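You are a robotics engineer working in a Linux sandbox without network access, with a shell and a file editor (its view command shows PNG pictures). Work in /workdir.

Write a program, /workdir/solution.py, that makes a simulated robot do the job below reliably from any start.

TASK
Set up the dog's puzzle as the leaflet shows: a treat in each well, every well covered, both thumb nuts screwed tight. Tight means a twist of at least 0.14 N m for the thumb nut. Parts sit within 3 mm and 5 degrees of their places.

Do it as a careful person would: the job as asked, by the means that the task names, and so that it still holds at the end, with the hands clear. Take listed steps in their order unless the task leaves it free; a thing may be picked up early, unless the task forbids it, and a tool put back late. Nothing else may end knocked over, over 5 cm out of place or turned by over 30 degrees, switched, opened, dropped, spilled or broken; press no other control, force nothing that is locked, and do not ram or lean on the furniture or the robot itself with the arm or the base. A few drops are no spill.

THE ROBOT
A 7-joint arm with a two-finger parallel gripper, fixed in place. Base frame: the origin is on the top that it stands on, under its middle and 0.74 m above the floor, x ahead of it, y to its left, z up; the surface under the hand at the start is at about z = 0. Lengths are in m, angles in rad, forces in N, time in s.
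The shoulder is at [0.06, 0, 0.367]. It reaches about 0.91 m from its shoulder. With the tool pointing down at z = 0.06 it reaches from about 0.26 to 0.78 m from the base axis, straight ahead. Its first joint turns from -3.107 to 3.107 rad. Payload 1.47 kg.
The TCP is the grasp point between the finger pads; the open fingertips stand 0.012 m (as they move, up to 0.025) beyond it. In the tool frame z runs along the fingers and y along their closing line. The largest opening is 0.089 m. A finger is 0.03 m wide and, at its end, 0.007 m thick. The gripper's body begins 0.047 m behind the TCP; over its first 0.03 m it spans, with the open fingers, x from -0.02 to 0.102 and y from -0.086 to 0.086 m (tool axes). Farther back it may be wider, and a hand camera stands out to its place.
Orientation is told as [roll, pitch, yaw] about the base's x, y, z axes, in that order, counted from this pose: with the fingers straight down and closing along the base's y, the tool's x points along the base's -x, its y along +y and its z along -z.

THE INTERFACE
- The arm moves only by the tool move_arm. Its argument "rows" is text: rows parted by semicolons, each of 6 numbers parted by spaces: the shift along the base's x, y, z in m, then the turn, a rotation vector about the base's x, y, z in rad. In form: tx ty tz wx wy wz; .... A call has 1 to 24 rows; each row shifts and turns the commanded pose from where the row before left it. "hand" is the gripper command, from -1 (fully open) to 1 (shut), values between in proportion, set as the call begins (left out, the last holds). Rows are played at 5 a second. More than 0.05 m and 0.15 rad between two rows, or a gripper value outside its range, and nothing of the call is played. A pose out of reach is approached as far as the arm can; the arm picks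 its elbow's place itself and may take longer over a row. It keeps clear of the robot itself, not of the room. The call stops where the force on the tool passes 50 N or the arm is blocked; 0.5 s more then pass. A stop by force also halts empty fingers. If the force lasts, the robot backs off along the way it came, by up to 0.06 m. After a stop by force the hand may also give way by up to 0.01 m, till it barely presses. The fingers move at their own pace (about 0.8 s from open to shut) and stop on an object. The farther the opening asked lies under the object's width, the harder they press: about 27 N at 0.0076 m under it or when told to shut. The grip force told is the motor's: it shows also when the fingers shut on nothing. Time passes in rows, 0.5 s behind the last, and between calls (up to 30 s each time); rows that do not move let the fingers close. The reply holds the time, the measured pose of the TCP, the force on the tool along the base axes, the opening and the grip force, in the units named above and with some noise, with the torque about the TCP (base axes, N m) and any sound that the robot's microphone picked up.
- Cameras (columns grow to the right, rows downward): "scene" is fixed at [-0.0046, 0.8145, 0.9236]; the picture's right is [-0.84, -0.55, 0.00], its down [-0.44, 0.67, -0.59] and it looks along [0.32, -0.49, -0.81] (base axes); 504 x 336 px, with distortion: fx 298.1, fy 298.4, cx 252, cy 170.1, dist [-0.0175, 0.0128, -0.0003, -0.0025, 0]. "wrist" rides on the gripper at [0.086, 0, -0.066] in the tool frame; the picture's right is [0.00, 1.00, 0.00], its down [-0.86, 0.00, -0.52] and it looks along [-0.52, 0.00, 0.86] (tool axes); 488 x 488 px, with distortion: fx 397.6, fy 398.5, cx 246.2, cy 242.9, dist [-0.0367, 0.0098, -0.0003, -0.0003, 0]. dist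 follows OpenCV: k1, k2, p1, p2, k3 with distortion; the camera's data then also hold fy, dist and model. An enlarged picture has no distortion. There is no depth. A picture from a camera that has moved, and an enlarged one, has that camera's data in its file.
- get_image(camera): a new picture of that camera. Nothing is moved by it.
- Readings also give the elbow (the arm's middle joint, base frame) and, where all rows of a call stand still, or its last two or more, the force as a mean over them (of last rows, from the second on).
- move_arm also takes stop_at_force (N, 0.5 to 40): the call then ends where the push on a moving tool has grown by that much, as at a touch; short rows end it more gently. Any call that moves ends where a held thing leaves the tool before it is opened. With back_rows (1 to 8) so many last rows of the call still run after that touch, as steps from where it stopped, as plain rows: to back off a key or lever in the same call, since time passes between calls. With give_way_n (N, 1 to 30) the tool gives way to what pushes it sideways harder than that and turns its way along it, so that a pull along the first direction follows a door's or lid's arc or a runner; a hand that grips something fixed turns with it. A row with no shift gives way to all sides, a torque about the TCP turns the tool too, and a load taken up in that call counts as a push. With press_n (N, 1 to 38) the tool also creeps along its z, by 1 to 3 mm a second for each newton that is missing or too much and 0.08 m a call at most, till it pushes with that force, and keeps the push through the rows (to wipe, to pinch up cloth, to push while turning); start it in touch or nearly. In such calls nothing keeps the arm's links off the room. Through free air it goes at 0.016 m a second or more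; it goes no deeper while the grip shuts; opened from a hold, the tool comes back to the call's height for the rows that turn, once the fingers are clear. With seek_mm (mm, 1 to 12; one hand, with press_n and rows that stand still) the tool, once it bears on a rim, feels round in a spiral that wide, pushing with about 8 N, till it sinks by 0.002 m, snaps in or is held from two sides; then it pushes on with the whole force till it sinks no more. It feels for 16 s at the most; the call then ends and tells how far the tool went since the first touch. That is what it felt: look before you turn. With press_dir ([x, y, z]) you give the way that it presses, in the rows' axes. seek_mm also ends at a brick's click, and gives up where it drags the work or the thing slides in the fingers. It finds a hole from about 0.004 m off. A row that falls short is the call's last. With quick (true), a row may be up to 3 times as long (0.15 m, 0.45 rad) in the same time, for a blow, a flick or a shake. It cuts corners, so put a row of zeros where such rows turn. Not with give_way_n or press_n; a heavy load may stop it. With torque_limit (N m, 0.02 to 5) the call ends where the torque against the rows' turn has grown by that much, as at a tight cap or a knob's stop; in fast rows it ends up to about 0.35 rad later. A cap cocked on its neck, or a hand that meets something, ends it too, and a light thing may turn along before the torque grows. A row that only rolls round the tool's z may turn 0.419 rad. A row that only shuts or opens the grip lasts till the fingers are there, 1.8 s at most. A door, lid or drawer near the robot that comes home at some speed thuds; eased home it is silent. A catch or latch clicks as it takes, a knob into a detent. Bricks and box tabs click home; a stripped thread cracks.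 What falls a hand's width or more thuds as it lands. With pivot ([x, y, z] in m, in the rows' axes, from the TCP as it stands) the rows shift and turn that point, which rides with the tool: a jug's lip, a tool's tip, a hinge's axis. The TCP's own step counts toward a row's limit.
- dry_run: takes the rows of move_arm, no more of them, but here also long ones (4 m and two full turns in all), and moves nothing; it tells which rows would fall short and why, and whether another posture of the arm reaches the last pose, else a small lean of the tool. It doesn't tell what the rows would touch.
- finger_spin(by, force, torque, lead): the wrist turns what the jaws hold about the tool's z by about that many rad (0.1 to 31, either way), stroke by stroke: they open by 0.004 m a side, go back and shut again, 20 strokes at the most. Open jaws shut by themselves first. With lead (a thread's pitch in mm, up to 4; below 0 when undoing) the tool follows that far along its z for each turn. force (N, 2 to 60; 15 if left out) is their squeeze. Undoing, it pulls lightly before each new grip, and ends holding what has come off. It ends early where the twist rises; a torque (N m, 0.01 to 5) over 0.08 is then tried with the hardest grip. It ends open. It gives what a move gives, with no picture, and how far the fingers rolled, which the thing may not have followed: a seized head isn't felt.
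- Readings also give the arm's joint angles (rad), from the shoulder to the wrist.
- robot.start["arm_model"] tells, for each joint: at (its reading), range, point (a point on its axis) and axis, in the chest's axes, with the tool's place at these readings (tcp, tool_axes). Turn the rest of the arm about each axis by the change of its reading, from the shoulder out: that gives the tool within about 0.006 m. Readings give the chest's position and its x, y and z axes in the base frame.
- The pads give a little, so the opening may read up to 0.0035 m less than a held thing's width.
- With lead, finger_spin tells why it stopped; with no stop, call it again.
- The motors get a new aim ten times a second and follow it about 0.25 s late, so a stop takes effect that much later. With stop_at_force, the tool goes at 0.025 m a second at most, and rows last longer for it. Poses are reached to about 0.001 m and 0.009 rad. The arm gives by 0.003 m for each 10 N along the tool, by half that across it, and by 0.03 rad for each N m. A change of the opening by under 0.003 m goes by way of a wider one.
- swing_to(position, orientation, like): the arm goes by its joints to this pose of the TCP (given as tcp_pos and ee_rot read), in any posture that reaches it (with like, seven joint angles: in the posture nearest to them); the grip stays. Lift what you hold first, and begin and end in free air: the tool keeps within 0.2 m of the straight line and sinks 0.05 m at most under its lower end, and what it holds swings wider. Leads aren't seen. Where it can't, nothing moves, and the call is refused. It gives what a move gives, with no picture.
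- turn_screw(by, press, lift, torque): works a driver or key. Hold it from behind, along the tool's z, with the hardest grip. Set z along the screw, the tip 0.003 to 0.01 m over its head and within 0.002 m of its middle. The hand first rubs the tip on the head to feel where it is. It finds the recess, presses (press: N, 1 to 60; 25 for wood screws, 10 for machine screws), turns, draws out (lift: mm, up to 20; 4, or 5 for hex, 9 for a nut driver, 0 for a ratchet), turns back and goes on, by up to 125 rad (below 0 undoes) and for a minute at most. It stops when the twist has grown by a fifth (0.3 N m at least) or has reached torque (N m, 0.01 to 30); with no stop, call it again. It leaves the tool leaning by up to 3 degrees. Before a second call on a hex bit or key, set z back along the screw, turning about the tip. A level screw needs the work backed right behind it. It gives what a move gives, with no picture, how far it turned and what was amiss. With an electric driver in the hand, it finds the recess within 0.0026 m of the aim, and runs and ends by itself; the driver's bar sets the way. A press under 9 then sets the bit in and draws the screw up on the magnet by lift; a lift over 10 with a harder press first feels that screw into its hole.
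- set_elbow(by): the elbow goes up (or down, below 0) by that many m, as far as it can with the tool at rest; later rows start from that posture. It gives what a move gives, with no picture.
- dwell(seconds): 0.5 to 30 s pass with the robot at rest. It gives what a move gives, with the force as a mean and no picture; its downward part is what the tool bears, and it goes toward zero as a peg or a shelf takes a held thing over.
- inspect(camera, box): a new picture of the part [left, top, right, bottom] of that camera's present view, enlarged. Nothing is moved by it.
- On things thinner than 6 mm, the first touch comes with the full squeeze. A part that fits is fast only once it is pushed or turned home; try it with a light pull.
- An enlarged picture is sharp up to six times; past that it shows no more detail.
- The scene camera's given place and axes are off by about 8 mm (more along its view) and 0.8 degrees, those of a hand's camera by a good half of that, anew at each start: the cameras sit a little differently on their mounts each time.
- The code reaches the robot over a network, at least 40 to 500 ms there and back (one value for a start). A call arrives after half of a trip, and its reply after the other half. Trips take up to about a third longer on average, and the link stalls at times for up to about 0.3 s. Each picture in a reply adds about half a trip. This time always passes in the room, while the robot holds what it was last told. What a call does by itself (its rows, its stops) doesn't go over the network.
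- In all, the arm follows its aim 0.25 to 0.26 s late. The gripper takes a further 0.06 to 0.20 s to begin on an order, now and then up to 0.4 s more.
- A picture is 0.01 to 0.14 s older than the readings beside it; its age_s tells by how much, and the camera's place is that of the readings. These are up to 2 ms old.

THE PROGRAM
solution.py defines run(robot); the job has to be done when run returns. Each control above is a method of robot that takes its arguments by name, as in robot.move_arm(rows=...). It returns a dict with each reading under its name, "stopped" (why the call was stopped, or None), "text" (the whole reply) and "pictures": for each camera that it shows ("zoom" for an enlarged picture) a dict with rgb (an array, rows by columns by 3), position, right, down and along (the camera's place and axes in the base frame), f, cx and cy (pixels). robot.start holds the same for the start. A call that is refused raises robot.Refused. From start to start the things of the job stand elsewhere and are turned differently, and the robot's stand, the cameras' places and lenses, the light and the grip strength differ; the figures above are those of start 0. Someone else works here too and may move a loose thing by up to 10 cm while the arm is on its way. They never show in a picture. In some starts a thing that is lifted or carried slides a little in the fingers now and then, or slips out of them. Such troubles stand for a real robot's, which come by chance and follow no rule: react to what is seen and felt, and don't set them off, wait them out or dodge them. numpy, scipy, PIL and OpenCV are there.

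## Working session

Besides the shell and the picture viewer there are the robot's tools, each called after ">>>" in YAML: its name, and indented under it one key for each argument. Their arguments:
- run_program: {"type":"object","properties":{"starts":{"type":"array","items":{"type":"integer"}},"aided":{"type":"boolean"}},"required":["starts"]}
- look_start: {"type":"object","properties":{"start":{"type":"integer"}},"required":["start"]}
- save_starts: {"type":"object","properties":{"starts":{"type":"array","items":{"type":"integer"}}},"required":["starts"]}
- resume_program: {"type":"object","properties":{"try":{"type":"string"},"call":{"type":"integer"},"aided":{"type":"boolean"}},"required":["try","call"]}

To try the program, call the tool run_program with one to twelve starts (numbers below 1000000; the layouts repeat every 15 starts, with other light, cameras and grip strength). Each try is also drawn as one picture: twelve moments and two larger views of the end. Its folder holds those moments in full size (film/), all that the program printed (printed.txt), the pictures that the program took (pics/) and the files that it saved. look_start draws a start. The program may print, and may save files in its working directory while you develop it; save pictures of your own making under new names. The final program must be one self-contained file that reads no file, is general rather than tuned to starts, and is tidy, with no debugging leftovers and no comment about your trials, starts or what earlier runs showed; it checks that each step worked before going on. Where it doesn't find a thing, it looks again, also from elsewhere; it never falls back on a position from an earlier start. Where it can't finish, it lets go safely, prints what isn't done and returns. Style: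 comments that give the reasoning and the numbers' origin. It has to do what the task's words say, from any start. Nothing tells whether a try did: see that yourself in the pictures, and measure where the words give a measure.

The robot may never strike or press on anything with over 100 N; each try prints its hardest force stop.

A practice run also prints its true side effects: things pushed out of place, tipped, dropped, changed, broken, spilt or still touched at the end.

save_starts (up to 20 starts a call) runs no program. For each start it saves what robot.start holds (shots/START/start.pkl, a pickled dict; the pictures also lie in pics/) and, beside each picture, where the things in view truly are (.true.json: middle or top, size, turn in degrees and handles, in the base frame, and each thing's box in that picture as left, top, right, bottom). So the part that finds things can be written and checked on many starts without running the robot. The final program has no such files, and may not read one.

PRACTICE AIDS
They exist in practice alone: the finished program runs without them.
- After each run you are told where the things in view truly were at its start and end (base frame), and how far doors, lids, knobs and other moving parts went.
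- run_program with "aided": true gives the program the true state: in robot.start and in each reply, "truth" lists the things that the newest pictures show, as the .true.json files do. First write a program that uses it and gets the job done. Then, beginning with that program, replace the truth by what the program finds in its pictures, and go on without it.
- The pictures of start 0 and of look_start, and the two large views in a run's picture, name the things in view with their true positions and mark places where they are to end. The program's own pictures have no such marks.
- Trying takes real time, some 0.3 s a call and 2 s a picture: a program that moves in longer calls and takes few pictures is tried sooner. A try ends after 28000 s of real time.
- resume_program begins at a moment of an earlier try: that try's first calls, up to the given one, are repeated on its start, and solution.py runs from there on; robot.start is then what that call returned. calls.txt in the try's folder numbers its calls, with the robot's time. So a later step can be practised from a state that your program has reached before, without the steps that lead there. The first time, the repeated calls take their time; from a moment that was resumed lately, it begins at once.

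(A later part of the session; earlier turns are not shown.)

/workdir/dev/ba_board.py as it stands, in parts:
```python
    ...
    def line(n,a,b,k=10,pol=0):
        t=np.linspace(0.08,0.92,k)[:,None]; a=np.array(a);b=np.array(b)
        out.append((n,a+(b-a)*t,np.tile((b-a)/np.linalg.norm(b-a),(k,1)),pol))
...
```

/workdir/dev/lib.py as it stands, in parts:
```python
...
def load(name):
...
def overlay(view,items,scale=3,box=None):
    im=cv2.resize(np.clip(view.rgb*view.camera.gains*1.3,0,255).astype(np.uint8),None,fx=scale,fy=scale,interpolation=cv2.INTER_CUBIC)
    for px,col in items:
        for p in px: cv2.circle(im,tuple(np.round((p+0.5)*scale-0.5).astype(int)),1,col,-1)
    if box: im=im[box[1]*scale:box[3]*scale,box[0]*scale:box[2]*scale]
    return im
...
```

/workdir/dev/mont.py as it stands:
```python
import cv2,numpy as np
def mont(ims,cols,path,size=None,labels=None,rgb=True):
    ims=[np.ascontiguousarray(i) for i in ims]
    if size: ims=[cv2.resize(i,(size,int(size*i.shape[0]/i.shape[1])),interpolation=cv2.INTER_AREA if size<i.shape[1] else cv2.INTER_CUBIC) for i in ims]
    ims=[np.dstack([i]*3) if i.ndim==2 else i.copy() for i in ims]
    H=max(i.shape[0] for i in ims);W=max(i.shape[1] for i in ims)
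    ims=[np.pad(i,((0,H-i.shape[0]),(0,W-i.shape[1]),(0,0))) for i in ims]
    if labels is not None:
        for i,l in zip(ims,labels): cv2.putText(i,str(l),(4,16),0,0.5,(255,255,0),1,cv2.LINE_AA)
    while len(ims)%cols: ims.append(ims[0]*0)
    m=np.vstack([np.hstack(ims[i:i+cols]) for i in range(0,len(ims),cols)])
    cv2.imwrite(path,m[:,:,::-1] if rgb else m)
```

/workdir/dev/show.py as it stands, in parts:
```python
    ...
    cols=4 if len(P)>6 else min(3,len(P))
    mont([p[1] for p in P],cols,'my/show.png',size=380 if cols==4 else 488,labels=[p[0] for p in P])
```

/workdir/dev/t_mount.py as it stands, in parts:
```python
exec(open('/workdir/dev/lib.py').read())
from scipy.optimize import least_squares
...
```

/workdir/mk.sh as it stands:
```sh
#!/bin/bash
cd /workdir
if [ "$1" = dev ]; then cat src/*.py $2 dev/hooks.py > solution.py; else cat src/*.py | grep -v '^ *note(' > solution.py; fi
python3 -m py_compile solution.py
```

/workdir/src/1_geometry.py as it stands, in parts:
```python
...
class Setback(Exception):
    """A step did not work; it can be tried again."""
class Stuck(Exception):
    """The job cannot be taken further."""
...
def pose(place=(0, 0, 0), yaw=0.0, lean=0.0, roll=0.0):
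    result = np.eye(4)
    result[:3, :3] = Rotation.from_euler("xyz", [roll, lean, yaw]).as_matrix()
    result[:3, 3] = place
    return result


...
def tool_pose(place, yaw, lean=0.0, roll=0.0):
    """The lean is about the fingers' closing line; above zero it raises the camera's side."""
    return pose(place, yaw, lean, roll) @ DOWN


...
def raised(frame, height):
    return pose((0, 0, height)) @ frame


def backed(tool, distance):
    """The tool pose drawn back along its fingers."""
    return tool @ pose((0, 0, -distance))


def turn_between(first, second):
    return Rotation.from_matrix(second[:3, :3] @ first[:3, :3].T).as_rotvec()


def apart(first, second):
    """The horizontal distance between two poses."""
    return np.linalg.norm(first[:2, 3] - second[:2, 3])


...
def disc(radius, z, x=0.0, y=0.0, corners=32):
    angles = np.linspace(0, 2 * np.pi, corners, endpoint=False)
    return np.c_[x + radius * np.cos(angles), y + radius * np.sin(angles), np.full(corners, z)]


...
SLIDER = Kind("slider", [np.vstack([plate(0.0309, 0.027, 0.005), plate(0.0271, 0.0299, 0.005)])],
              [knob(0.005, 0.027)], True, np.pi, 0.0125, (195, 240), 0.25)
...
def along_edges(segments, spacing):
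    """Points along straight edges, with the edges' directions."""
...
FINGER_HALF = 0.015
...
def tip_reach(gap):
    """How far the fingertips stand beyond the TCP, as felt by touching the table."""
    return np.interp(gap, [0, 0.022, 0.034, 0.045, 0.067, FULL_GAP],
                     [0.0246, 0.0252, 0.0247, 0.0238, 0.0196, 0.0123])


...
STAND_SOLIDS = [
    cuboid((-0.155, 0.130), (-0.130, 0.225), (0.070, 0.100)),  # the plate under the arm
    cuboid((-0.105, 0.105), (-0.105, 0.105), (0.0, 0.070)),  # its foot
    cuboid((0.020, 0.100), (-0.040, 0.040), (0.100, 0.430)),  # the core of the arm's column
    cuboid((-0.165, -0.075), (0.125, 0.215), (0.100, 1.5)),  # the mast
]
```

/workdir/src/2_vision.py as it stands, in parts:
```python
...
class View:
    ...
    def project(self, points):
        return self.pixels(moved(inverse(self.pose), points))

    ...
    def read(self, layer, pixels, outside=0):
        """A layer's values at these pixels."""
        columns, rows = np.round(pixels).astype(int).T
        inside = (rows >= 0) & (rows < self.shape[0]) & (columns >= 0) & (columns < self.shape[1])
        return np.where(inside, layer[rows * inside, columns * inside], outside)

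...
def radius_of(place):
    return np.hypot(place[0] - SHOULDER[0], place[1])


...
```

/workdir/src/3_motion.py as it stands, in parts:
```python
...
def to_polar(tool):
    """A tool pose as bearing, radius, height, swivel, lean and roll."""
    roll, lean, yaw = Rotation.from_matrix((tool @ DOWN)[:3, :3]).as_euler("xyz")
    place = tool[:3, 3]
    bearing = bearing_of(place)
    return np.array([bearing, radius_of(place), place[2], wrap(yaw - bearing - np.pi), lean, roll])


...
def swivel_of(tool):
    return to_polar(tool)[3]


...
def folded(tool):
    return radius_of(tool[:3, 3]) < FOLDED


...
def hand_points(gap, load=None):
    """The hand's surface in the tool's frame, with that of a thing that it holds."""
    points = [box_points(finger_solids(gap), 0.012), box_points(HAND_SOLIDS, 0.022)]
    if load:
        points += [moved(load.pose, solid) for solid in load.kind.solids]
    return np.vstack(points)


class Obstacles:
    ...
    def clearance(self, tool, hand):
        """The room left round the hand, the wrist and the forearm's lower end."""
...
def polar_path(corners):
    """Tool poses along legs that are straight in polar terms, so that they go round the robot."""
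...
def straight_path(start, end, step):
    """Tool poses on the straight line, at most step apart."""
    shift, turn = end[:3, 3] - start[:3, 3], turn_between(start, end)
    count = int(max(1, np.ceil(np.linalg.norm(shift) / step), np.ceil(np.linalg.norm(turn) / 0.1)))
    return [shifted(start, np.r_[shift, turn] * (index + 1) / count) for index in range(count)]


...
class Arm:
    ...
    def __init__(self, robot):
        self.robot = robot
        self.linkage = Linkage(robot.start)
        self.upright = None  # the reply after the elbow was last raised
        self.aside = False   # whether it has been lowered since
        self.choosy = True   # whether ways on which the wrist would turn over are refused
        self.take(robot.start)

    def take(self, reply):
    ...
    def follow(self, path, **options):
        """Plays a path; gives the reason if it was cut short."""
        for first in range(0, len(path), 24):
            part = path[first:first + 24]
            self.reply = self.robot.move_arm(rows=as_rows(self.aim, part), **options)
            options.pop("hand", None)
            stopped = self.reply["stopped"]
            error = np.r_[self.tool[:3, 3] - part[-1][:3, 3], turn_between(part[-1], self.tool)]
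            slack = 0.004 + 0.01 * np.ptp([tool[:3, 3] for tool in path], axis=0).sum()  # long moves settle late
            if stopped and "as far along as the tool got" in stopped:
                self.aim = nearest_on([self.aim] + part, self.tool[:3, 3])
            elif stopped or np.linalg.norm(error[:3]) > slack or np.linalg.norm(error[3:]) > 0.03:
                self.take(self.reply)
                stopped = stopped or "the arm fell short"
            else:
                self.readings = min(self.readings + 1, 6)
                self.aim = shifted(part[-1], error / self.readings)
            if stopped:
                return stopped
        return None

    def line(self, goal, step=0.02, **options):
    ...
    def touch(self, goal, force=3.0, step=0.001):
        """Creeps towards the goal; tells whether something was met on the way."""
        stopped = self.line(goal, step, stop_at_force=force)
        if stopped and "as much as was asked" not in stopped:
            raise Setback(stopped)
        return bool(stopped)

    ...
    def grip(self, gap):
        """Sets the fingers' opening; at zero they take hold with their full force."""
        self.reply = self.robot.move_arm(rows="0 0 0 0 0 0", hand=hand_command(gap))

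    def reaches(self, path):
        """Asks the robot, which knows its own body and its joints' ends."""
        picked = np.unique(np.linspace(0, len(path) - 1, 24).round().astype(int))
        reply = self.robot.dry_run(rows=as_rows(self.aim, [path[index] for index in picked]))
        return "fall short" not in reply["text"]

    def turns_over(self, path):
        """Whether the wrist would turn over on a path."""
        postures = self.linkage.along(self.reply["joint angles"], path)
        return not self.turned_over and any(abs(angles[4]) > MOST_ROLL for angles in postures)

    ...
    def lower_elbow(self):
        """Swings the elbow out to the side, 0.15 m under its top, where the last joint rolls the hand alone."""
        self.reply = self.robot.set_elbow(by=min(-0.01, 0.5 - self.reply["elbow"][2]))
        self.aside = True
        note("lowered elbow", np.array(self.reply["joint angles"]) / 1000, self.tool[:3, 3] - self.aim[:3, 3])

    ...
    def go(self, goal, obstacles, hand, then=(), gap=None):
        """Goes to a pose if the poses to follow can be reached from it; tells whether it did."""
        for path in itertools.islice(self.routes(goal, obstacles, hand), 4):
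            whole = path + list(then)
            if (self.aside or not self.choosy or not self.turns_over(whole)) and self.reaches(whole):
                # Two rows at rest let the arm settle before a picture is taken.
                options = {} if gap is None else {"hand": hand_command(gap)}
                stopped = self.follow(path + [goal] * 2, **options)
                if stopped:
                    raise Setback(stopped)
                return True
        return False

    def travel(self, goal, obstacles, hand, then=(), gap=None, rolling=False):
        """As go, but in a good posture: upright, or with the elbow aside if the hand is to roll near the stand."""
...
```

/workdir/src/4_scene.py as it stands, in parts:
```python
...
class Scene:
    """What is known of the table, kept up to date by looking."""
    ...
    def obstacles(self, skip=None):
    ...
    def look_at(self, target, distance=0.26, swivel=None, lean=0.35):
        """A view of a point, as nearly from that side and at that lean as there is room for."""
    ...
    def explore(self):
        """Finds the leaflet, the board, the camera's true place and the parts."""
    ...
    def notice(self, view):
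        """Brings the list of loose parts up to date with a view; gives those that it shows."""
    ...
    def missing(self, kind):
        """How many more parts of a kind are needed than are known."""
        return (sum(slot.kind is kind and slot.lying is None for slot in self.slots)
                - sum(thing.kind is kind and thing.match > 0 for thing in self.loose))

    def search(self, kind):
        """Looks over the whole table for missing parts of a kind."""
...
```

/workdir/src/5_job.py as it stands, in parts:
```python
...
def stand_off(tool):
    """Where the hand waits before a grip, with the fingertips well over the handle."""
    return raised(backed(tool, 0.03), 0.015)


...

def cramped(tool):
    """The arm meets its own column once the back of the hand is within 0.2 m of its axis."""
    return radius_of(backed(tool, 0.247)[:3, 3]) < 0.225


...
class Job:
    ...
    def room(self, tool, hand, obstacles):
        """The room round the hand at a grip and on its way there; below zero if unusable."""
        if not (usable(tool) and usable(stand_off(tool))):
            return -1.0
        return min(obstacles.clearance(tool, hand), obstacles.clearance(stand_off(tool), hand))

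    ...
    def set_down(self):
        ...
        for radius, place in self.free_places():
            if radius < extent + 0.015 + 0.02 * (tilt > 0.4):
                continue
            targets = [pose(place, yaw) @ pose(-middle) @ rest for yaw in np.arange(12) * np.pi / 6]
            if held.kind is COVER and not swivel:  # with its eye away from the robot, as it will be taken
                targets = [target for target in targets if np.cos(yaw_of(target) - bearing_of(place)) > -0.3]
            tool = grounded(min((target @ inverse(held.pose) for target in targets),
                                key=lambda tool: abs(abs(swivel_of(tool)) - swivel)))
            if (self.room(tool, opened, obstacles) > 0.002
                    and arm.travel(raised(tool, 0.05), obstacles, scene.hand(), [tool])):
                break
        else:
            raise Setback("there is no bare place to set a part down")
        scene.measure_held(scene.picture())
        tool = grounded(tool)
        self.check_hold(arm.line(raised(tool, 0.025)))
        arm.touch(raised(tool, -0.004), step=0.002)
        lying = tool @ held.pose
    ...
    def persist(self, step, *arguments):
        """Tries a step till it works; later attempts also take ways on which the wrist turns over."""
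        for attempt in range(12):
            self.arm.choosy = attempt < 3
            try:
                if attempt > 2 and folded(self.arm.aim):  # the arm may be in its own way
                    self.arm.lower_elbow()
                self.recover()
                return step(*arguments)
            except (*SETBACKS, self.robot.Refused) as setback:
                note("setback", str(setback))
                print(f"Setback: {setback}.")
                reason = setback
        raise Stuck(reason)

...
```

```bash
cd /workdir && ./mk.sh && cp -r src my/src_049 && sed -n 1,260p src/2_vision.py
```

```text
# ----------------------------------------------------------------------------------- vision
TABLE_GREEN = np.array([0.82, 1.0, 0.80])  # the table's colour in neutral light
WOOD_HUE = (30, 44)


class Camera:
    """What is learnt about the hand's camera during the job."""

    def __init__(self, start):
        self.mount = inverse(reading_pose(start)) @ camera_pose(start["pictures"]["wrist"])
        self.gains = np.ones(3)

    def balance(self, views):
        """Takes out the colour cast, by the table that fills much of these views."""
        pixels = np.vstack([view.rgb[::4, ::4].reshape(-1, 3) for view in views]).astype(float)
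        red, green, blue = pixels.T
        table = pixels[(green > 0.545 * (red + blue)) & (green > 0.98 * red) & (green > 50)]
        if len(table):
            colour = np.median(table, axis=0)
            self.gains = TABLE_GREEN / colour * colour[1]
        for view in views:
            view.develop()


def reading_pose(reply):
    roll, pitch, yaw = reply["ee_rot"]
    return tool_pose(reply["tcp_pos"], yaw, pitch, roll)


def camera_pose(picture):
    result = pose(picture["position"])
    axes = np.array([picture["right"], picture["down"], picture["along"]]).T
    result[:3, :3] = Rotation.from_matrix(axes).as_matrix()
    return result


class View:
    """One picture of the hand's camera.

    It is placed by the tool's reading, in which the arm is also steered: the camera's place
    as told with the picture differs from that by about a millimetre.
    """

    def __init__(self, picture, camera, tool, gap):
        self.camera, self.tool, self.gap = camera, tool, gap
        self.rgb = np.asarray(picture["rgb"])
        self.shape = self.rgb.shape[:2]
        self.focal = np.array([picture["f"], picture.get("fy", picture["f"])])
        # cx and cy count from the picture's corner, array indices from a pixel's middle.
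        self.centre = np.array([picture["cx"], picture["cy"]]) - 0.5
        self.dist = np.array(picture.get("dist", np.zeros(5)), float)
        self.develop()

    def develop(self):
        smooth = cv2.GaussianBlur((self.rgb * self.camera.gains).astype(np.float32), (0, 0), 0.8)
        self.smooth = smooth
        hue, self.saturation, self.value = cv2.split(cv2.cvtColor(smooth, cv2.COLOR_RGB2HSV))
        self.hue = (hue + 90) % 360 - 90
        red, green, blue = cv2.split(smooth)
        self.table = (green > 0.545 * (red + blue) + 1) & (np.abs(red - blue) < 0.2 * green)
        # Shares of colour ignore shadows; the offsets keep the grain of dark pixels down.
        self.chroma = smooth / (smooth.sum(axis=2, keepdims=True) + 20)
        self.log = np.log(smooth + 10)

    @property
    def pose(self):
        return self.tool @ self.camera.mount

    def pixels(self, points):
        """Where points given in the camera's frame show."""
        x, y = np.clip(points[:, :2] / np.maximum(points[:, 2:], 0.005), -3, 3).T
        k1, k2, p1, p2, k3 = self.dist
        r2 = np.minimum(x * x + y * y, 1.5)  # beyond the picture the lens model does not hold
        radial = 1 + r2 * (k1 + r2 * (k2 + r2 * k3))
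        bent = np.c_[x * radial + 2 * p1 * x * y + p2 * (r2 + 2 * x * x),
                     y * radial + 2 * p2 * x * y + p1 * (r2 + 2 * y * y)]
        return bent * self.focal + self.centre

    def project(self, points):
        return self.pixels(moved(inverse(self.pose), points))

    def on_level(self, pixels, z):
        """The points at height z that these pixels show."""
        flat = (np.reshape(pixels, (-1, 1, 2)) - self.centre) / self.focal
        flat = cv2.undistortPoints(flat, np.eye(3), self.dist)[:, 0]
        rays = np.c_[flat, np.ones(len(flat))] @ self.pose[:3, :3].T
        eye = self.pose[:3, 3]
        return eye + rays * ((z - eye[2]) / np.minimum(rays[:, 2:], -0.05))

    def read(self, layer, pixels, outside=0):
        """A layer's values at these pixels."""
        columns, rows = np.round(pixels).astype(int).T
        inside = (rows >= 0) & (rows < self.shape[0]) & (columns >= 0) & (columns < self.shape[1])
        return np.where(inside, layer[rows * inside, columns * inside], outside)

    def paint(self, solids, frame=np.eye(4), grow=0):
        """The pixels that these solids cover, with a rim of so many more."""
        mask = np.zeros(self.shape, np.uint8)
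        to_camera = inverse(self.pose) @ frame
        for solid in solids:
            corners = moved(to_camera, solid)
            if corners[:, 2].max() > 0.02:
                hull = cv2.convexHull(np.round(self.pixels(corners) * 8).astype(np.int32))
                cv2.fillConvexPoly(mask, hull, 1, shift=3)
        return grown(mask, grow)

    def fingers(self, grow=5):
        return self.paint(finger_solids(self.gap), self.tool, grow)

    def coloured(self, hue, saturation):
        return ((self.hue > hue[0]) & (self.hue < hue[1]) & (self.saturation > saturation)
                & (self.value > 14))

    def table_top(self):
        """The table with whatever stands on it: the hull of its green."""
        green = cv2.erode(self.table.astype(np.uint8), np.ones((5, 5), np.uint8))
        _, labels, stats, _ = cv2.connectedComponentsWithStats(green)
        areas = stats[1:, cv2.CC_STAT_AREA]
        mask = np.zeros(self.shape, np.uint8)
        if len(areas) and areas.max() > 500:
            large = np.isin(labels, 1 + np.flatnonzero(areas > 0.05 * areas.max()))
            cv2.fillConvexPoly(mask, cv2.convexHull(cv2.findNonZero(large.astype(np.uint8))), 1)
        return grown(mask, 4)


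def grown(mask, by):
    kernel = cv2.getStructuringElement(cv2.MORPH_ELLIPSE, (2 * by + 1, 2 * by + 1))
    return cv2.dilate(mask.astype(np.uint8), kernel) > 0


def patches(mask, least):
    """The connected patches of a mask, the largest first, without thin fringes of colour."""
    opened = cv2.morphologyEx(mask.astype(np.uint8), cv2.MORPH_OPEN, np.ones((3, 3), np.uint8))
    _, labels, stats, _ = cv2.connectedComponentsWithStats(opened)
    areas = stats[1:, cv2.CC_STAT_AREA]
    return [labels == 1 + index for index in np.argsort(-areas) if areas[index] >= least]


def centroid(mask):
    moments = cv2.moments(mask.astype(np.uint8), binaryImage=True)
    return np.array([moments["m10"], moments["m01"]]) / max(moments["m00"], 1)


def outline(view, solids, to_camera):
    """Points on the outline of joined solids, with directions that run round it clockwise."""
    seen = [view.pixels(moved(to_camera, solid)).astype(np.float32) for solid in solids]
    orders = [cv2.convexHull(pixels, returnPoints=False).ravel() for pixels in seen]
    points, directions = [], []
    for index, (solid, order) in enumerate(zip(solids, orders)):
        spots, ways = along_edges(list(zip(solid[order], solid[np.roll(order, -1)])), 0.002)
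        pixels = view.pixels(moved(to_camera, spots))
        free = np.ones(len(spots), bool)
        for other in range(len(solids)):
            if other != index:
                hull = seen[other][orders[other]]
                free &= [cv2.pointPolygonTest(hull, tuple(pixel), True) < -1.5 for pixel in pixels]
        points.append(spots[free])
        directions.append(ways[free])
    return np.vstack(points), np.vstack(directions)


class Sight:
    """A model's edges as looked for in one view.

    Edges in the hidden pixels are left out, and so are those that lie behind the blockers.
    """

    def __init__(self, view, hidden, blockers=None):
        self.view, self.hidden, self.blockers = view, hidden, blockers

    def edges(self, to_camera):
        return board_edges(inverse(to_camera)[:3, 3])

    def contrast(self, pixels):
        """How strong an edge is between each two samples across the model's edge."""
        return np.linalg.norm(self.steps(self.view.log, pixels), axis=-1)

    @staticmethod
    def samples(layer, pixels):
        pixels = pixels.astype(np.float32)
        return cv2.remap(layer, pixels[..., 0], pixels[..., 1], cv2.INTER_LINEAR,
                         borderMode=cv2.BORDER_REPLICATE)

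    def steps(self, layer, pixels):
        values = self.samples(layer, pixels)
        return values[:, 8:] - values[:, :-8]

    def sharpest(self, pixels):
        """Near 1 where the brightness steps more than it does close by.

        Colour tells which edge it is, but spreads from the brighter side; this tells just where it is.
        """
        step = np.linalg.norm(self.steps(self.view.smooth, pixels), axis=-1)
        return step / (ndimage.maximum_filter1d(step, 17, axis=1) + 0.5)

    def match(self, to_camera, reach):
        """Searches across the edges for their image, as far as reach (m) to either side.

        Gives the model's points, the pixels found for them, the normals there, and which
        of the points have a clear edge.
        """
        view = self.view
        points, directions = self.edges(to_camera)
        near = moved(to_camera, points)
        pixels = view.pixels(near)
        along = view.pixels(moved(to_camera, points + 1e-4 * directions)) - pixels
        along /= np.linalg.norm(along, axis=1, keepdims=True) + 1e-12
        normals = np.c_[along[:, 1], -along[:, 0]]
        shown = (near[:, 2] > 0.03) & ~view.read(self.hidden, pixels, True).astype(bool)
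        shown &= np.all((pixels > 3) & (pixels < np.array(view.shape[::-1]) - 4), axis=1)
        if self.blockers:
            shown &= ~self.blockers.hide(view.pose[:3, 3], moved(view.pose, near))
        points, pixels, normals = points[shown], pixels[shown], normals[shown]
        if not len(points):
            return points, pixels, normals, np.zeros(0, bool)
        span = max(2.5, reach * view.focal[0] / np.median(near[shown, 2]))
        offsets = np.arange(-span - 1, span + 1.01, 0.25)  # a step spans 8 samples, or 2 pixels
        strength = self.contrast(pixels[:, None] + offsets[:, None] * normals[:, None])
        offsets = offsets[4:-4]
        # Among edges of like strength the nearest is the likeliest.
        best = (strength * (1 - 0.4 * (offsets / span) ** 2)).argmax(axis=1)
        found = pixels + offsets[best, None] * normals
        clear = (strength[np.arange(len(best)), best] > 0.06) & (best > 0) & (best < len(offsets) - 1)
        return points, found, normals, clear & ~view.read(self.hidden, found, True).astype(bool)


class PartSight(Sight):
    """A part's outline, which is where its own colour ends."""

    def __init__(self, view, hidden, kind, blockers=None):
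        super().__init__(view, hidden, blockers)
        self.kind = kind
        self.colour = self.shades = None

    def edges(self, to_camera):
        view = self.view
        if self.colour is None:
            own = view.paint(self.kind.solids, view.pose @ to_camera) & ~self.hidden
            own &= view.coloured(self.kind.hue, self.kind.saturation)
            self.colour = np.median(view.chroma[own], axis=0) if own.any() else np.full(3, np.nan)
            # Its lit and its shaded sides differ, so the colour near each place is kept too.
            weights = own[..., None] + np.float32(0.001)
            colours = np.where(own[..., None], view.chroma, self.colour)
            sums = cv2.blur(np.dstack([colours * weights, weights]), (15, 15))
            self.shades = (sums[..., :3] / sums[..., 3:]).astype(np.float32)
        return outline(view, self.kind.solids, to_camera)

    def contrast(self, pixels):
        chroma = self.samples(self.view.chroma, pixels)
        offsets = chroma - self.colour
        # Glare draws the part's colour towards white, so that way is also left out once.
        paler = 1 / 3 - self.colour
        glare = np.clip(offsets @ paler / (paler @ paler), 0, 1)[..., None] * paler
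        near = self.samples(self.shades, pixels.mean(axis=1, keepdims=True))
        unlike = np.linalg.norm([offsets, offsets - glare, chroma - near], axis=-1)
        ending = ndimage.maximum_filter1d((unlike[..., 8:] - unlike[..., :-8]).max(axis=0), 9, axis=1)
        return np.nan_to_num(4 * ending * self.sharpest(pixels))
```

```bash
cd /workdir && sed -n 260,452p src/2_vision.py; cat dev/nudge3.py; sed -n 200,216p runs/049_start334/calls.txt
```

```text
class LeafletSight(Sight):
    """The leaflet's outline, which is where the table's green begins."""

    def edges(self, to_camera):
        return outline(self.view, [LEAFLET_HULL], to_camera)

    def contrast(self, pixels):
        greener = ndimage.maximum_filter1d(self.steps(self.view.chroma, pixels) @ (-1, 2, -1), 9, axis=1)
        return 3 * greener * self.sharpest(pixels)


@dataclass
class Fit:
    values: np.ndarray
    share: float    # of the edge points in view that lie on an edge in the picture
    misfit: float   # their mean distance from it, in pixels, with the far ones counted as just off it


def refine(sights, to_camera, spread, reaches, tolerance=1.3):
    """Fits values so that the edges of to_camera(values, view) fall on those in the views.

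    The values start at zero and are held to it by their spread. Each round searches less far.
    A point lies on an edge if it is within tolerance pixels of it.
    """
    spread = np.asarray(spread, float)
    values, errors, total = np.zeros(len(spread)), np.zeros(0), 0
    for reach in reaches:
        matches = [sight.match(to_camera(values, sight.view), reach) for sight in sights]
        total = sum(len(clear) for *_, clear in matches)

        def distances(trial):
            return np.concatenate([
                ((sight.view.pixels(moved(to_camera(trial, sight.view), points[clear]))
                  - found[clear]) * normals[clear]).sum(axis=1)
                for sight, (points, found, normals, clear) in zip(sights, matches)])

        scale = max(0.6, 500 * reach)  # pixels; matches further off than this count little
        for _ in range(4):
            errors = distances(values)
            slopes = np.array([(distances(values + 1e-5 * unit) - errors) / 1e-5
                               for unit in np.eye(len(values))])
            # Neighbouring points err alike, so each counts as if it were off by 2 pixels.
            weights = 1 / (1 + (errors / scale) ** 2) / 2.0 ** 2
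            values = values - np.linalg.solve(
                (slopes * weights) @ slopes.T + np.diag(spread ** -2),
                (slopes * weights) @ errors + values / spread ** 2)
        errors = np.abs(distances(values))
    total = max(total, 12)  # a handful of points proves nothing
    most = 1.5 * tolerance
    return Fit(values, (errors < tolerance).sum() / total,
               (np.minimum(errors, most).sum() + most * (total - len(errors))) / total)


def shifted(frame, values):
    """A frame after a shift along the base's axes and a turn about its own origin."""
    result = twist(np.r_[0, 0, 0, values[3:6]]) @ frame
    result[:3, 3] = frame[:3, 3] + values[:3]
    return result


def fit_pose(sights, guess, spread, reaches, tolerance=1.3):
    """Refines a pose in the base frame; spread holds for its shift and its turn."""
    fit = refine(sights, lambda values, view: inverse(view.pose) @ shifted(guess, values),
                 spread, reaches, tolerance)
    return shifted(guess, fit.values), fit


FIXED = 1e-5  # the spread of a value that is known


def flat(shift, turn, height=FIXED):
    """The spread of a thing that lies level."""
    return [shift, shift, height, FIXED, FIXED, turn]


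def rough_pose(view, patch, kind, z, hidden):
    """The level pose at height z in which a part best covers a patch."""
    middle = centroid(patch)
    height = z + kind.height / 3
    start = view.on_level(middle, height)[0]
    best = Thing(kind, pose(start), 0.0)
    for yaw in np.arange(0, kind.symmetry, np.pi / 18) if kind.symmetry else [0.0]:
        frame = pose((*start[:2], z), yaw)
        for _ in range(2):
            drawn = view.paint(kind.solids, frame) & ~hidden
            if drawn.any():
                frame[:2, 3] += (start - view.on_level(centroid(drawn), height)[0])[:2]
        drawn = view.paint(kind.solids, frame) & ~hidden
        match = (drawn & patch).sum() / (drawn | patch).sum()
        if match > best.match:
            best = Thing(kind, frame, match)
    return best


def crossing(views, masks):
    """The point at which the rays through the masks' middles meet; for one ray, the deck's level."""
    weights = np.diag([0, 0, 1e-4])
    pulls = weights[2] * DECK
    for view, mask in zip(views, masks):
        eye = view.pose[:3, 3]
        ray = view.on_level(centroid(mask), 0)[0] - eye
        across = np.eye(3) - np.outer(ray, ray) / (ray @ ray)
        weights, pulls = weights + across, pulls + across @ eye
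    return np.linalg.solve(weights, pulls)


def hole_votes(views, frame):
    """In how many views, less those that speak against it, a nut's dark hole is in its foot."""
    votes = 0
    for view, (z, side) in itertools.product(views, ((0, -1), (NUT.height, 1))):
        way = view.pose[:3, 3] - moved(frame, (0, 0, z))
        if side * frame[:3, 2] @ way > 0.25 * np.linalg.norm(way):
            inner, ring = (np.median(view.read(view.value, view.project(moved(frame, disc(radius, z)))))
                           for radius in (0.0015, 0.009))
            votes += -side if inner < 0.6 * ring else side
    return votes


def tumbled_pose(sights, masks, ground):
    """The pose, in any orientation, that best fits a part's patches in several views; and how well."""
    kind, views = sights[0].kind, [sight.view for sight in sights]
    middle = crossing(views, masks)
    faces = np.vstack([kind.corners * (share, share, 1) for share in (1, 0.5, 0)])

    def drawn(frame):
        return [sight.view.paint(kind.solids, frame) & ~sight.hidden for sight in sights]

    def match(frame):
        return np.mean([(one & other).sum() / (one | other).sum() for one, other in zip(drawn(frame), masks)])

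    def sense(frame):
        """The outline hardly tells up from down; but a part neither floats nor sinks in."""
        room = ground.distance(moved(frame, faces))
        return -5 * max(0, -room, room - 0.008) + (0.04 * hole_votes(views, frame) if kind is NUT else 0)

    step = np.pi / 8
    guesses = []
    for tilt in step * np.arange(5 if kind is TREAT else 9):  # a treat is as good either way up
        for way in np.linspace(0, 2 * np.pi, max(1, round(16 * np.sin(tilt))), endpoint=False):
            for yaw in np.arange(0, max(kind.symmetry, step) - 0.01, step):
                frame = pose(middle, way, tilt) @ pose((0, 0, -kind.height / 3), yaw)
                guesses.append(pose(middle - crossing(views, drawn(frame))) @ frame)
    fits = [fit_pose(sights, guess, [0.006] * 3 + [0.25] * 3, (0.006, 0.004, 0.002, 0.001, 0.001))
            for guess in sorted(guesses, key=lambda guess: -match(guess) - sense(guess))[:16]]
    note("tumbled", kind.name, [(frame, fit, float(match(frame)), float(sense(frame))) for frame, fit in fits])
    return max(((frame, (fit.share + match(frame)) / 2) for frame, fit in fits),
               key=lambda pair: pair[1] + sense(pair[0]))


def shade_fits(view, patch, kind):
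    """Treats and covers share their hue, but a cover is either stronger in colour or aglare."""
    strong = np.median(view.saturation[patch]) > 0.72
    light = np.median(view.value[patch]) / table_value(view)
    return {TREAT: not strong and light < 1.35, COVER: strong or light > 1}.get(kind, True)


def spot_parts(view, hidden):
    """The parts that lie on the table in this view, roughly placed."""
    hidden = hidden | view.fingers()
    allowed = view.table_top() & ~hidden
    things = []
    for kind in KINDS:
        for patch in patches(view.coloured(kind.hue, kind.saturation) & allowed, 25):
            place = view.on_level(centroid(patch), 0.01)[0]
            size = view.paint(kind.solids, pose((*place[:2], 0))).sum()
            if shade_fits(view, patch, kind) and 0.3 * size < patch.sum() < 1.8 * size:
                thing = rough_pose(view, patch, kind, 0.0, hidden)
                thing.match *= min(1.0, patch.sum() / (0.7 * size))  # less if partly hidden
                things.append(thing)
    return [thing for thing in things if thing.match > 0.3]


def board_patch(view, hidden):
    """The largest patch of wood on the table, or None."""
    wood = view.coloured(WOOD_HUE, 0.36) & view.table_top() & ~hidden
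    found = patches(wood, 1500)
    return found[0] if found else None


def paper_and_print(view):
    """The pixels of paper, and those among coloured drawings on it; a pale wall has none of these."""
    paper = (view.saturation < 0.2) & ~view.table & (view.value > 0.7 * table_value(view))
    ink = (view.saturation > 0.3) & ~view.table & (view.value > 0.3 * table_value(view))
    outlines = ink & grown(paper, 3) & ~grown(view.table & (view.saturation > 0.12), 4)
    # The drawings are up to 50 pixels wide and as far apart; a lone edge does not outlast this.
    drawn = ~grown(~grown(outlines, 25), 31)
    printed = grown(drawn, 22) & ~view.table
    return paper | printed, printed


def find_leaflet(views):
    """The leaflet's pose: where a printed sheet stands behind a strip of bare table."""

def _refusing(self,thing,slot,view):
    if thing.kind is TREAT and thing.fallen and getattr(thing,'asked',0)<4:
        thing.asked=getattr(thing,'asked',0)+1
        return iter(())
    return _grips(self,thing,slot,view)
Job.grips=_refusing
def _do(self):
    self.scene.explore()
    for slot in self.scene.slots[:5]: self.persist(self.fill,slot)
    self.scene.follow_board(0.3)
Job.do=_do
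200 324.3 s move_arm
201 325.7 s move_arm
202 325.8 s get_image
203 326.8 s set_elbow
204 327.0 s dry_run
205 329.9 s move_arm
206 330.0 s get_image
207 331.7 s dry_run
208 335.5 s move_arm
209 335.5 s get_image
210 336.3 s dry_run
211 341.7 s move_arm
212 345.9 s move_arm
213 346.0 s get_image
214 346.9 s set_elbow
215 347.1 s dry_run
216 351.6 s move_arm
```

```bash
cd /workdir && cat > dev/sub.py <<'EOF'
def sub(path, old, new):
    s=open(path).read(); assert s.count(old)==1,(path,old[:50],s.count(old)); open(path,'w').write(s.replace(old,new))
EOF
python3 - <<'EOF'
exec(open('dev/sub.py').read())
sub('src/3_motion.py','''        self.choosy = True   # whether ways on which the wrist would turn over are refused
''','''        self.choosy = True   # whether ways on which the wrist would turn over are refused
        self.missed = []     # the goals that it has lately been stopped short of
''')
sub('src/3_motion.py','''        """Goes to a pose if the poses to follow can be reached from it; tells whether it did."""
''','''        """Goes to a pose if the poses to follow can be reached from it; tells whether it did."""
        if sum(apart(goal, missed) < 0.03 and np.linalg.norm(turn_between(goal, missed)) < 0.3
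               for missed in self.missed) > 1:  # once may be chance
            return False
''')
sub('src/3_motion.py','''                if stopped:
                    raise Setback(stopped)
                return True''','''                if stopped:
                    self.missed.append(goal)
                    raise Setback(stopped)
                return True''')
sub('src/5_job.py','''def cramped(tool):
    """The arm meets its own column once the back of the hand is within 0.2 m of its axis."""
    return radius_of(backed(tool, 0.247)[:3, 3]) < 0.225
''','''def cramped(tool, spare=0.025):
    """The arm meets its own column once the back of the hand is within 0.2 m of its axis."""
    return radius_of(backed(tool, 0.247)[:3, 3]) < 0.2 + spare
''')
sub('src/5_job.py','''            if (self.room(tool, opened, obstacles) > 0.002
                    and arm.travel(raised(tool, 0.05)''','''            if (self.room(tool, opened, obstacles) > 0.002 and not cramped(tool, 0.06)
                    and arm.travel(raised(tool, 0.05)''')
sub('src/5_job.py','''            self.arm.choosy = attempt < 3
            try:
                if attempt > 2 and folded(self.arm.aim):  # the arm may be in its own way
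                    self.arm.lower_elbow()
''','''            arm.choosy = attempt < 3
            if attempt % 6 == 0:
                arm.missed.clear()
            try:
                if attempt > 2 and (folded(arm.aim) or cramped(arm.aim)):  # the arm may be in its own way
                    arm.lower_elbow()
''')
sub('src/5_job.py','''        """Tries a step till it works; later attempts also take ways on which the wrist turns over."""
''','''        """Tries a step till it works; later attempts also take ways on which the wrist turns over."""
        arm = self.arm
''')
EOF
cat > dev/under.py <<'EOF'

def _search(self,kind):
    if self.missing(kind)<=0: return
    arm=self.arm
    for place,sw,lean,d in (((0.09,0.16,0.01),0,-0.5,0.3),((0.09,0.16,0.01),-1.2,-0.5,0.26),((-0.03,0.18,0.01),-0.5,-0.5,0.3),((0.1,-0.1,0.01),0,-0.5,0.3),((0.13,0.15,0.085),-1.0,0.1,0.26),((0.13,0.15,0.085),0.3,0.0,0.26)):
        try:
            v=self.look_at(np.array(place),d,sw,lean)
            print(v.n,to_polar(v.tool)*100,[(t.kind.name,t.pose[:2,3]*1000,round(float(t.match),2)) for t in self.notice(v)])
        except Setback as e: print('no',e)
    self.look_at(np.array((0.09,0.16,0.01)),0.26,-1.2,-0.5)
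    for yaw in (0,0.4,-0.4):
      for lean in (0.9,1.1):
        out=[]
        for x in (0.16,0.13,0.11,0.09,0.07,0.03):
            tool=tool_pose((x,0.139,0.008),yaw,lean)@pose((FINGER_HALF,0,-tip_reach(0)))
            path=polar_path([arm.polar,to_polar(raised(backed(tool,0.1),0.05))])+straight_path(raised(backed(tool,0.1),0.05),tool,0.01)
            out.append((x,arm.reaches(path),round(1000*float(self.obstacles().clearance(tool,hand_points(0)))),arm.turns_over(path)))
        print(yaw,lean,round(float(swivel_of(tool)),1),out)
    raise Stuck('probe')
Scene.search=_search
EOF
./mk.sh dev dev/under.py
```

```text
(no output)
```

>>> run_program:
  starts: [334]
  aided: true

```text
start 334: the program ran to its end; ended at 1115 s after 510 calls; force stops 0; side effects: none; picture: runs/050_start334/film.png
truly, at the start (base frame, m): puzzle board middle [0.431, 0.123, 0.025], turned -40.0 degrees; bone treat middle [0.593, 0.009, 0.008], turned 46.0 degrees; bone treat middle [0.337, -0.043, 0.008], turned 67.0 degrees; bone treat middle [0.61, 0.263, 0.012], turned 137.0 degrees; bone treat middle [0.642, 0.052, 0.008], turned -106.0 degrees; bone treat middle [0.385, -0.12, 0.008], turned -108.0 degrees; puzzle slider middle [0.175, 0.108, 0.014], turned -7.0 degrees; swing cover middle [0.142, -0.15, 0.015], turned -146.0 degrees; puzzle slider middle [0.247, 0.002, 0.014], turned 79.0 degrees; swing cover middle [0.181, -0.281, 0.015], turned 108.0 degrees; bone block middle [0.29, -0.164, 0.016], turned -114.0 degrees; thumb nut middle [0.737, 0.355, 0.008], turned -124.0 degrees; thumb nut middle [0.783, 0.322, 0.008], turned -61.0 degrees; dog puzzle leaflet middle [0.681, -0.112, 0.133], turned -135.0 degrees
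truly, at the end (base frame, m): puzzle board middle [0.43, 0.122, 0.025], turned -40.0 degrees; puzzle slider middle [0.454, 0.046, 0.046], turned -40.0 degrees; swing cover middle [0.508, 0.111, 0.047], turned 140.0 degrees; puzzle slider middle [0.351, 0.134, 0.046], turned 140.0 degrees; swing cover middle [0.408, 0.196, 0.047], turned -41.0 degrees; bone block middle [0.403, 0.088, 0.048], turned -40.0 degrees; thumb nut middle [0.378, 0.222, 0.049], turned -21.0 degrees; thumb nut middle [0.538, 0.086, 0.049], turned 23.0 degrees; treat tray middle [0.589, 0.283, 0.005], turned -139.0 degrees; dog puzzle leaflet middle [0.681, -0.112, 0.133], turned -135.0 degrees
209 Setback: the slider has been moved.
The puzzle is set up.
```

```bash
cd /workdir && cat > dev/shove.py <<'EOF'

def _shove(job,kind,near,to,reach):
    """dev only: pushes the part nearest to a place to another place"""
    arm,scene=job.arm,job.scene
    thing=min((t for t in scene.loose if t.kind is kind),key=lambda t:np.linalg.norm(t.pose[:2,3]-near))
    p=thing.pose[:3,3]*(1,1,0); way=np.r_[to,0]-p; u=way/np.linalg.norm(way)
    for lean in (1.0,0.85):
      for skew in (0,0.3,-0.3,0.6,-0.6,0.9,-0.9):
        tool=tool_pose(p-u*(reach+0.008)+(0,0,0.002),np.arctan2(-u[1],-u[0])+skew,lean)@pose((FINGER_HALF,0,-tip_reach(0)))
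        end=pose(way+0.008*u)@tool
        if abs(swivel_of(tool))<2.9 and scene.obstacles(thing).clearance(tool,hand_points(0))>0 and arm.travel(stand_off(tool),scene.obstacles(),hand_points(0),[tool,end],0.0):
            arm.touch(tool,step=0.004); r=arm.line(end,0.004,stop_at_force=6)
            print('shoved',lean,skew,r,arm.tool[:3,3]*1000)
            arm.line(tool); arm.line(stand_off(tool)); arm.grip(0.04)
            return
    print('no shove')
EOF
cat > dev/under2.py <<'EOF'
def _do(self):
    self.scene.explore()
    _shove(self,SLIDER,(0.175,0.108),(0.08,0.139),0.032)
    self.scene.loose=[t for t in self.scene.loose if np.linalg.norm(t.pose[:2,3]-(0.175,0.108))>0.03]
    self.scene.search(SLIDER)
Job.do=_do
EOF
cat dev/shove.py dev/under.py dev/under2.py > dev/x.py; ./mk.sh dev dev/x.py
```

```text
(no output)
```

>>> run_program:
  starts: [334]
  aided: true

```text
start 334: the program ran to its end; ended at 115 s after 149 calls; force stops 0; side effects: none; picture: runs/051_start334/film.png
truly, at the start (base frame, m): puzzle board middle [0.431, 0.123, 0.025], turned -40.0 degrees; bone treat middle [0.593, 0.009, 0.008], turned 46.0 degrees; bone treat middle [0.337, -0.043, 0.008], turned 67.0 degrees; bone treat middle [0.61, 0.263, 0.012], turned 137.0 degrees; bone treat middle [0.642, 0.052, 0.008], turned -106.0 degrees; bone treat middle [0.385, -0.12, 0.008], turned -108.0 degrees; puzzle slider middle [0.175, 0.108, 0.014], turned -7.0 degrees; swing cover middle [0.142, -0.15, 0.015], turned -146.0 degrees; puzzle slider middle [0.247, 0.002, 0.014], turned 79.0 degrees; swing cover middle [0.181, -0.281, 0.015], turned 108.0 degrees; bone block middle [0.29, -0.164, 0.016], turned -114.0 degrees; thumb nut middle [0.737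, 0.355, 0.008], turned -124.0 degrees; thumb nut middle [0.783, 0.322, 0.008], turned -61.0 degrees; dog puzzle leaflet middle [0.681, -0.112, 0.133], turned -135.0 degrees
truly, at the end (base frame, m): puzzle board middle [0.431, 0.123, 0.025], turned -40.0 degrees; bone treat middle [0.593, 0.009, 0.008], turned 46.0 degrees; bone treat middle [0.337, -0.043, 0.008], turned 67.0 degrees; bone treat middle [0.61, 0.263, 0.012], turned 137.0 degrees; bone treat middle [0.642, 0.052, 0.008], turned -106.0 degrees; bone treat middle [0.385, -0.12, 0.008], turned -108.0 degrees; puzzle slider middle [0.175, 0.108, 0.014], turned -7.0 degrees; swing cover middle [0.142, -0.15, 0.015], turned -146.0 degrees; puzzle slider middle [0.247, 0.002, 0.014], turned 79.0 degrees; swing cover middle [0.181, -0.281, 0.015], turned 108.0 degrees; bone block middle [0.29, -0.164, 0.016], turned -114.0 degrees; thumb nut middle [0.737, 0.355, 0.008], turned -124.0 degrees; thumb nut middle [0.783, 0.322, 0.008], turned -61.0 degrees; treat tray middle [0.589, 0.283, 0.005], turned -139.0 degrees
no shove
72 [138.7  31.6  14.5  -0.1 -49.7  -0.4] [('treat', array([ 165.8, -122.3]), 0.51), ('slider', array([175. , 106.1]), 0.95), ('slider', array([247.6,  -2.7]), 0.93), ('swing cover', array([ 173.8, -262. ]), 0.76)]
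76 [ 89.8  23.3  12.4 -71.3 -50.1  -0.4] [('slider', array([173.4, 106.6]), 0.97), ('slider', array([-1631.,    93.]), 0.54)]
80 [182.2  34.3  14.3 -29.2 -50.1   0.4] [('slider', array([173.4, 106.6]), 0.97)]
85 [-119.    26.    14.5    0.4  -49.8   -0.2] [('slider', array([248.2,   1.9]), 0.93), ('slider', array([175.9, 110. ]), 0.88), ('swing cover', array([ 172.6, -255.9]), 0.95), ('swing cover', array([ 119.4, -162.8]), 0.9)]
105 [ 78.5  22.8  21.9 -65.6 -30.    0.2] [('slider', array([173.7, 107.4]), 0.97)]
109 [119.8  21.2  24.   23.5  -0.3   0. ] [('treat', array([339.3, -40.8]), 0.72), ('slider', array([174.7, 107.5]), 0.96), ('slider', array([247. ,  -0.3]), 0.96), ('bone block', array([ 291.6, -163.2]), 0.89), ('swing cover', array([ 170.6, -258.7]), 0.9)]
0 0.9 1.4 [(0.16, True, -1, False), (0.13, True, 5, False), (0.11, False, 2, False), (0.09, False, -10, False), (0.07, False, -17, False), (0.03, False, -19, False)]
0 1.1 1.5 [(0.16, True, -4, False), (0.13, True, -2, False), (0.11, False, 4, False), (0.09, False, 3, False), (0.07, False, -7, False), (0.03, False, -20, False)]
0.4 0.9 1.8 [(0.16, True, 0, False), (0.13, False, 7, False), (0.11, False, -13, False), (0.09, False, -17, False), (0.07, False, -17, False), (0.03, False, -19, False)]
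0.4 1.1 1.9 [(0.16, True, -2, False), (0.13, False, 8, False), (0.11, False, -1, False), (0.09, False, -7, False), (0.07, False, -14, False), (0.03, False, -19, False)]
-0.4 0.9 1.0 [(0.16, True, -6, False), (0.13, False, 7, False), (0.11, False, -13, False), (0.09, False, -17, False), (0.07, False, -17, False), (0.03, False, -26, False)]
-0.4 1.1 1.1 [(0.16, True, -7, False), (0.13, False, -1, False), (0.11, False, -1, False), (0.09, False, -7, False), (0.07, False, -14, False), (0.03, False, -38, False)]
Stopped: probe. Not done: treat in the front left well, treat in the front middle well, treat in the front right well, treat in the back left well, treat in the back right well, left slider, right slider, bone block, left swing cover, right swing cover, left thumb nut, right thumb nut
```

```bash
cd /workdir && python3 - <<'EOF'
exec(open('dev/lib.py').read())
L,cam,V=load('051_start334')
D=[e for e in L['log'] if e['call']=='dry_run']
for e in D[-36:-22]: print(e['n'],e['reply']['text'][:260].replace('\n',' | '))
ims=[]
for n in (72,76,80,85,105,109):
    v=V[n]
    pl=STAND_SOLIDS[0]; ft=STAND_SOLIDS[1]
    def edges(b):
        segs=[(p,q) for i,p in enumerate(b) for q in b[i+1:] if (p!=q).sum()==1]
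        return along_edges(segs,0.01)[0]
    ims.append(overlay(v,[(v.project(edges(pl)),(255,0,0)),(v.project(disc(0.105,0,corners=60)),(0,255,255))],scale=1))
cv2.imwrite('my/show.png',np.vstack([np.hstack(ims[:3]),np.hstack(ims[3:])])[...,::-1])
EOF
```

```text
113 every row is in reach
114 every row is in reach
115 would fall short: row 9, 22, 23, 24 (row 9: the arm would meet the robot's body; short by 0.002 m and 0.105 rad; another posture of the arm reaches the last pose)
116 would fall short: row 9, 10, 11, 12, 21, 22, 23, 24 (row 9: the arm would meet the robot's body; short by 0.004 m and 0.244 rad; no clear posture reaches the last pose from here; it does with the tool turned by [0.0, 0.524, 0.0] rad about the base axes)
117 would fall short: row 8, 9, 10, 11, 12, 13, 14, 15, 16, 17, 18, 19, 20, 21, 22, 23, 24 (row 8: the arm would meet the robot's body; short by 0.001 m and 0.07 rad; no clear posture reaches the last pose from here)
118 would fall short: row 9, 10, 11, 12, 13, 14, 15, 16, 17, 18, 19, 20, 21, 22, 23, 24 (row 9: the arm would meet the robot's body; short by 0.008 m and 0.244 rad; no clear posture reaches the last pose from here)
119 every row is in reach
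120 every row is in reach
121 would fall short: row 23, 24 (row 23: the arm would meet the robot's body; short by 0.029 m and 0.0 rad; another posture of the arm reaches the last pose)
122 would fall short: row 8, 21, 22, 23, 24 (row 8: the arm would meet the robot's body; short by 0.001 m and 0.07 rad; no clear posture reaches the last pose from here; it does with the tool turned by [0.0, 0.262, 0.0] rad about the base axes)
123 would fall short: row 8, 9, 10, 11, 12, 13, 14, 20, 21, 22, 23, 24 (row 8: the arm would meet the robot's body; short by 0.002 m and 0.122 rad; no clear posture reaches the last pose from here; it does with the tool turned by [0.0, 0.524, 0.0] rad about the ba
124 would fall short: row 8, 9, 10, 11, 12, 13, 14, 15, 16, 17, 18, 19, 20, 21, 22, 23, 24 (row 8: the arm would meet the robot's body; short by 0.005 m and 0.209 rad; no clear posture reaches the last pose from here)
125 every row is in reach
126 would fall short: row 22, 23, 24 (row 22: the arm would meet the robot's body; short by 0.023 m and 0.0 rad; no clear posture reaches the last pose from here; it does with the tool turned by [-0.175, 0.122, 0.14] rad about the base axes)
```

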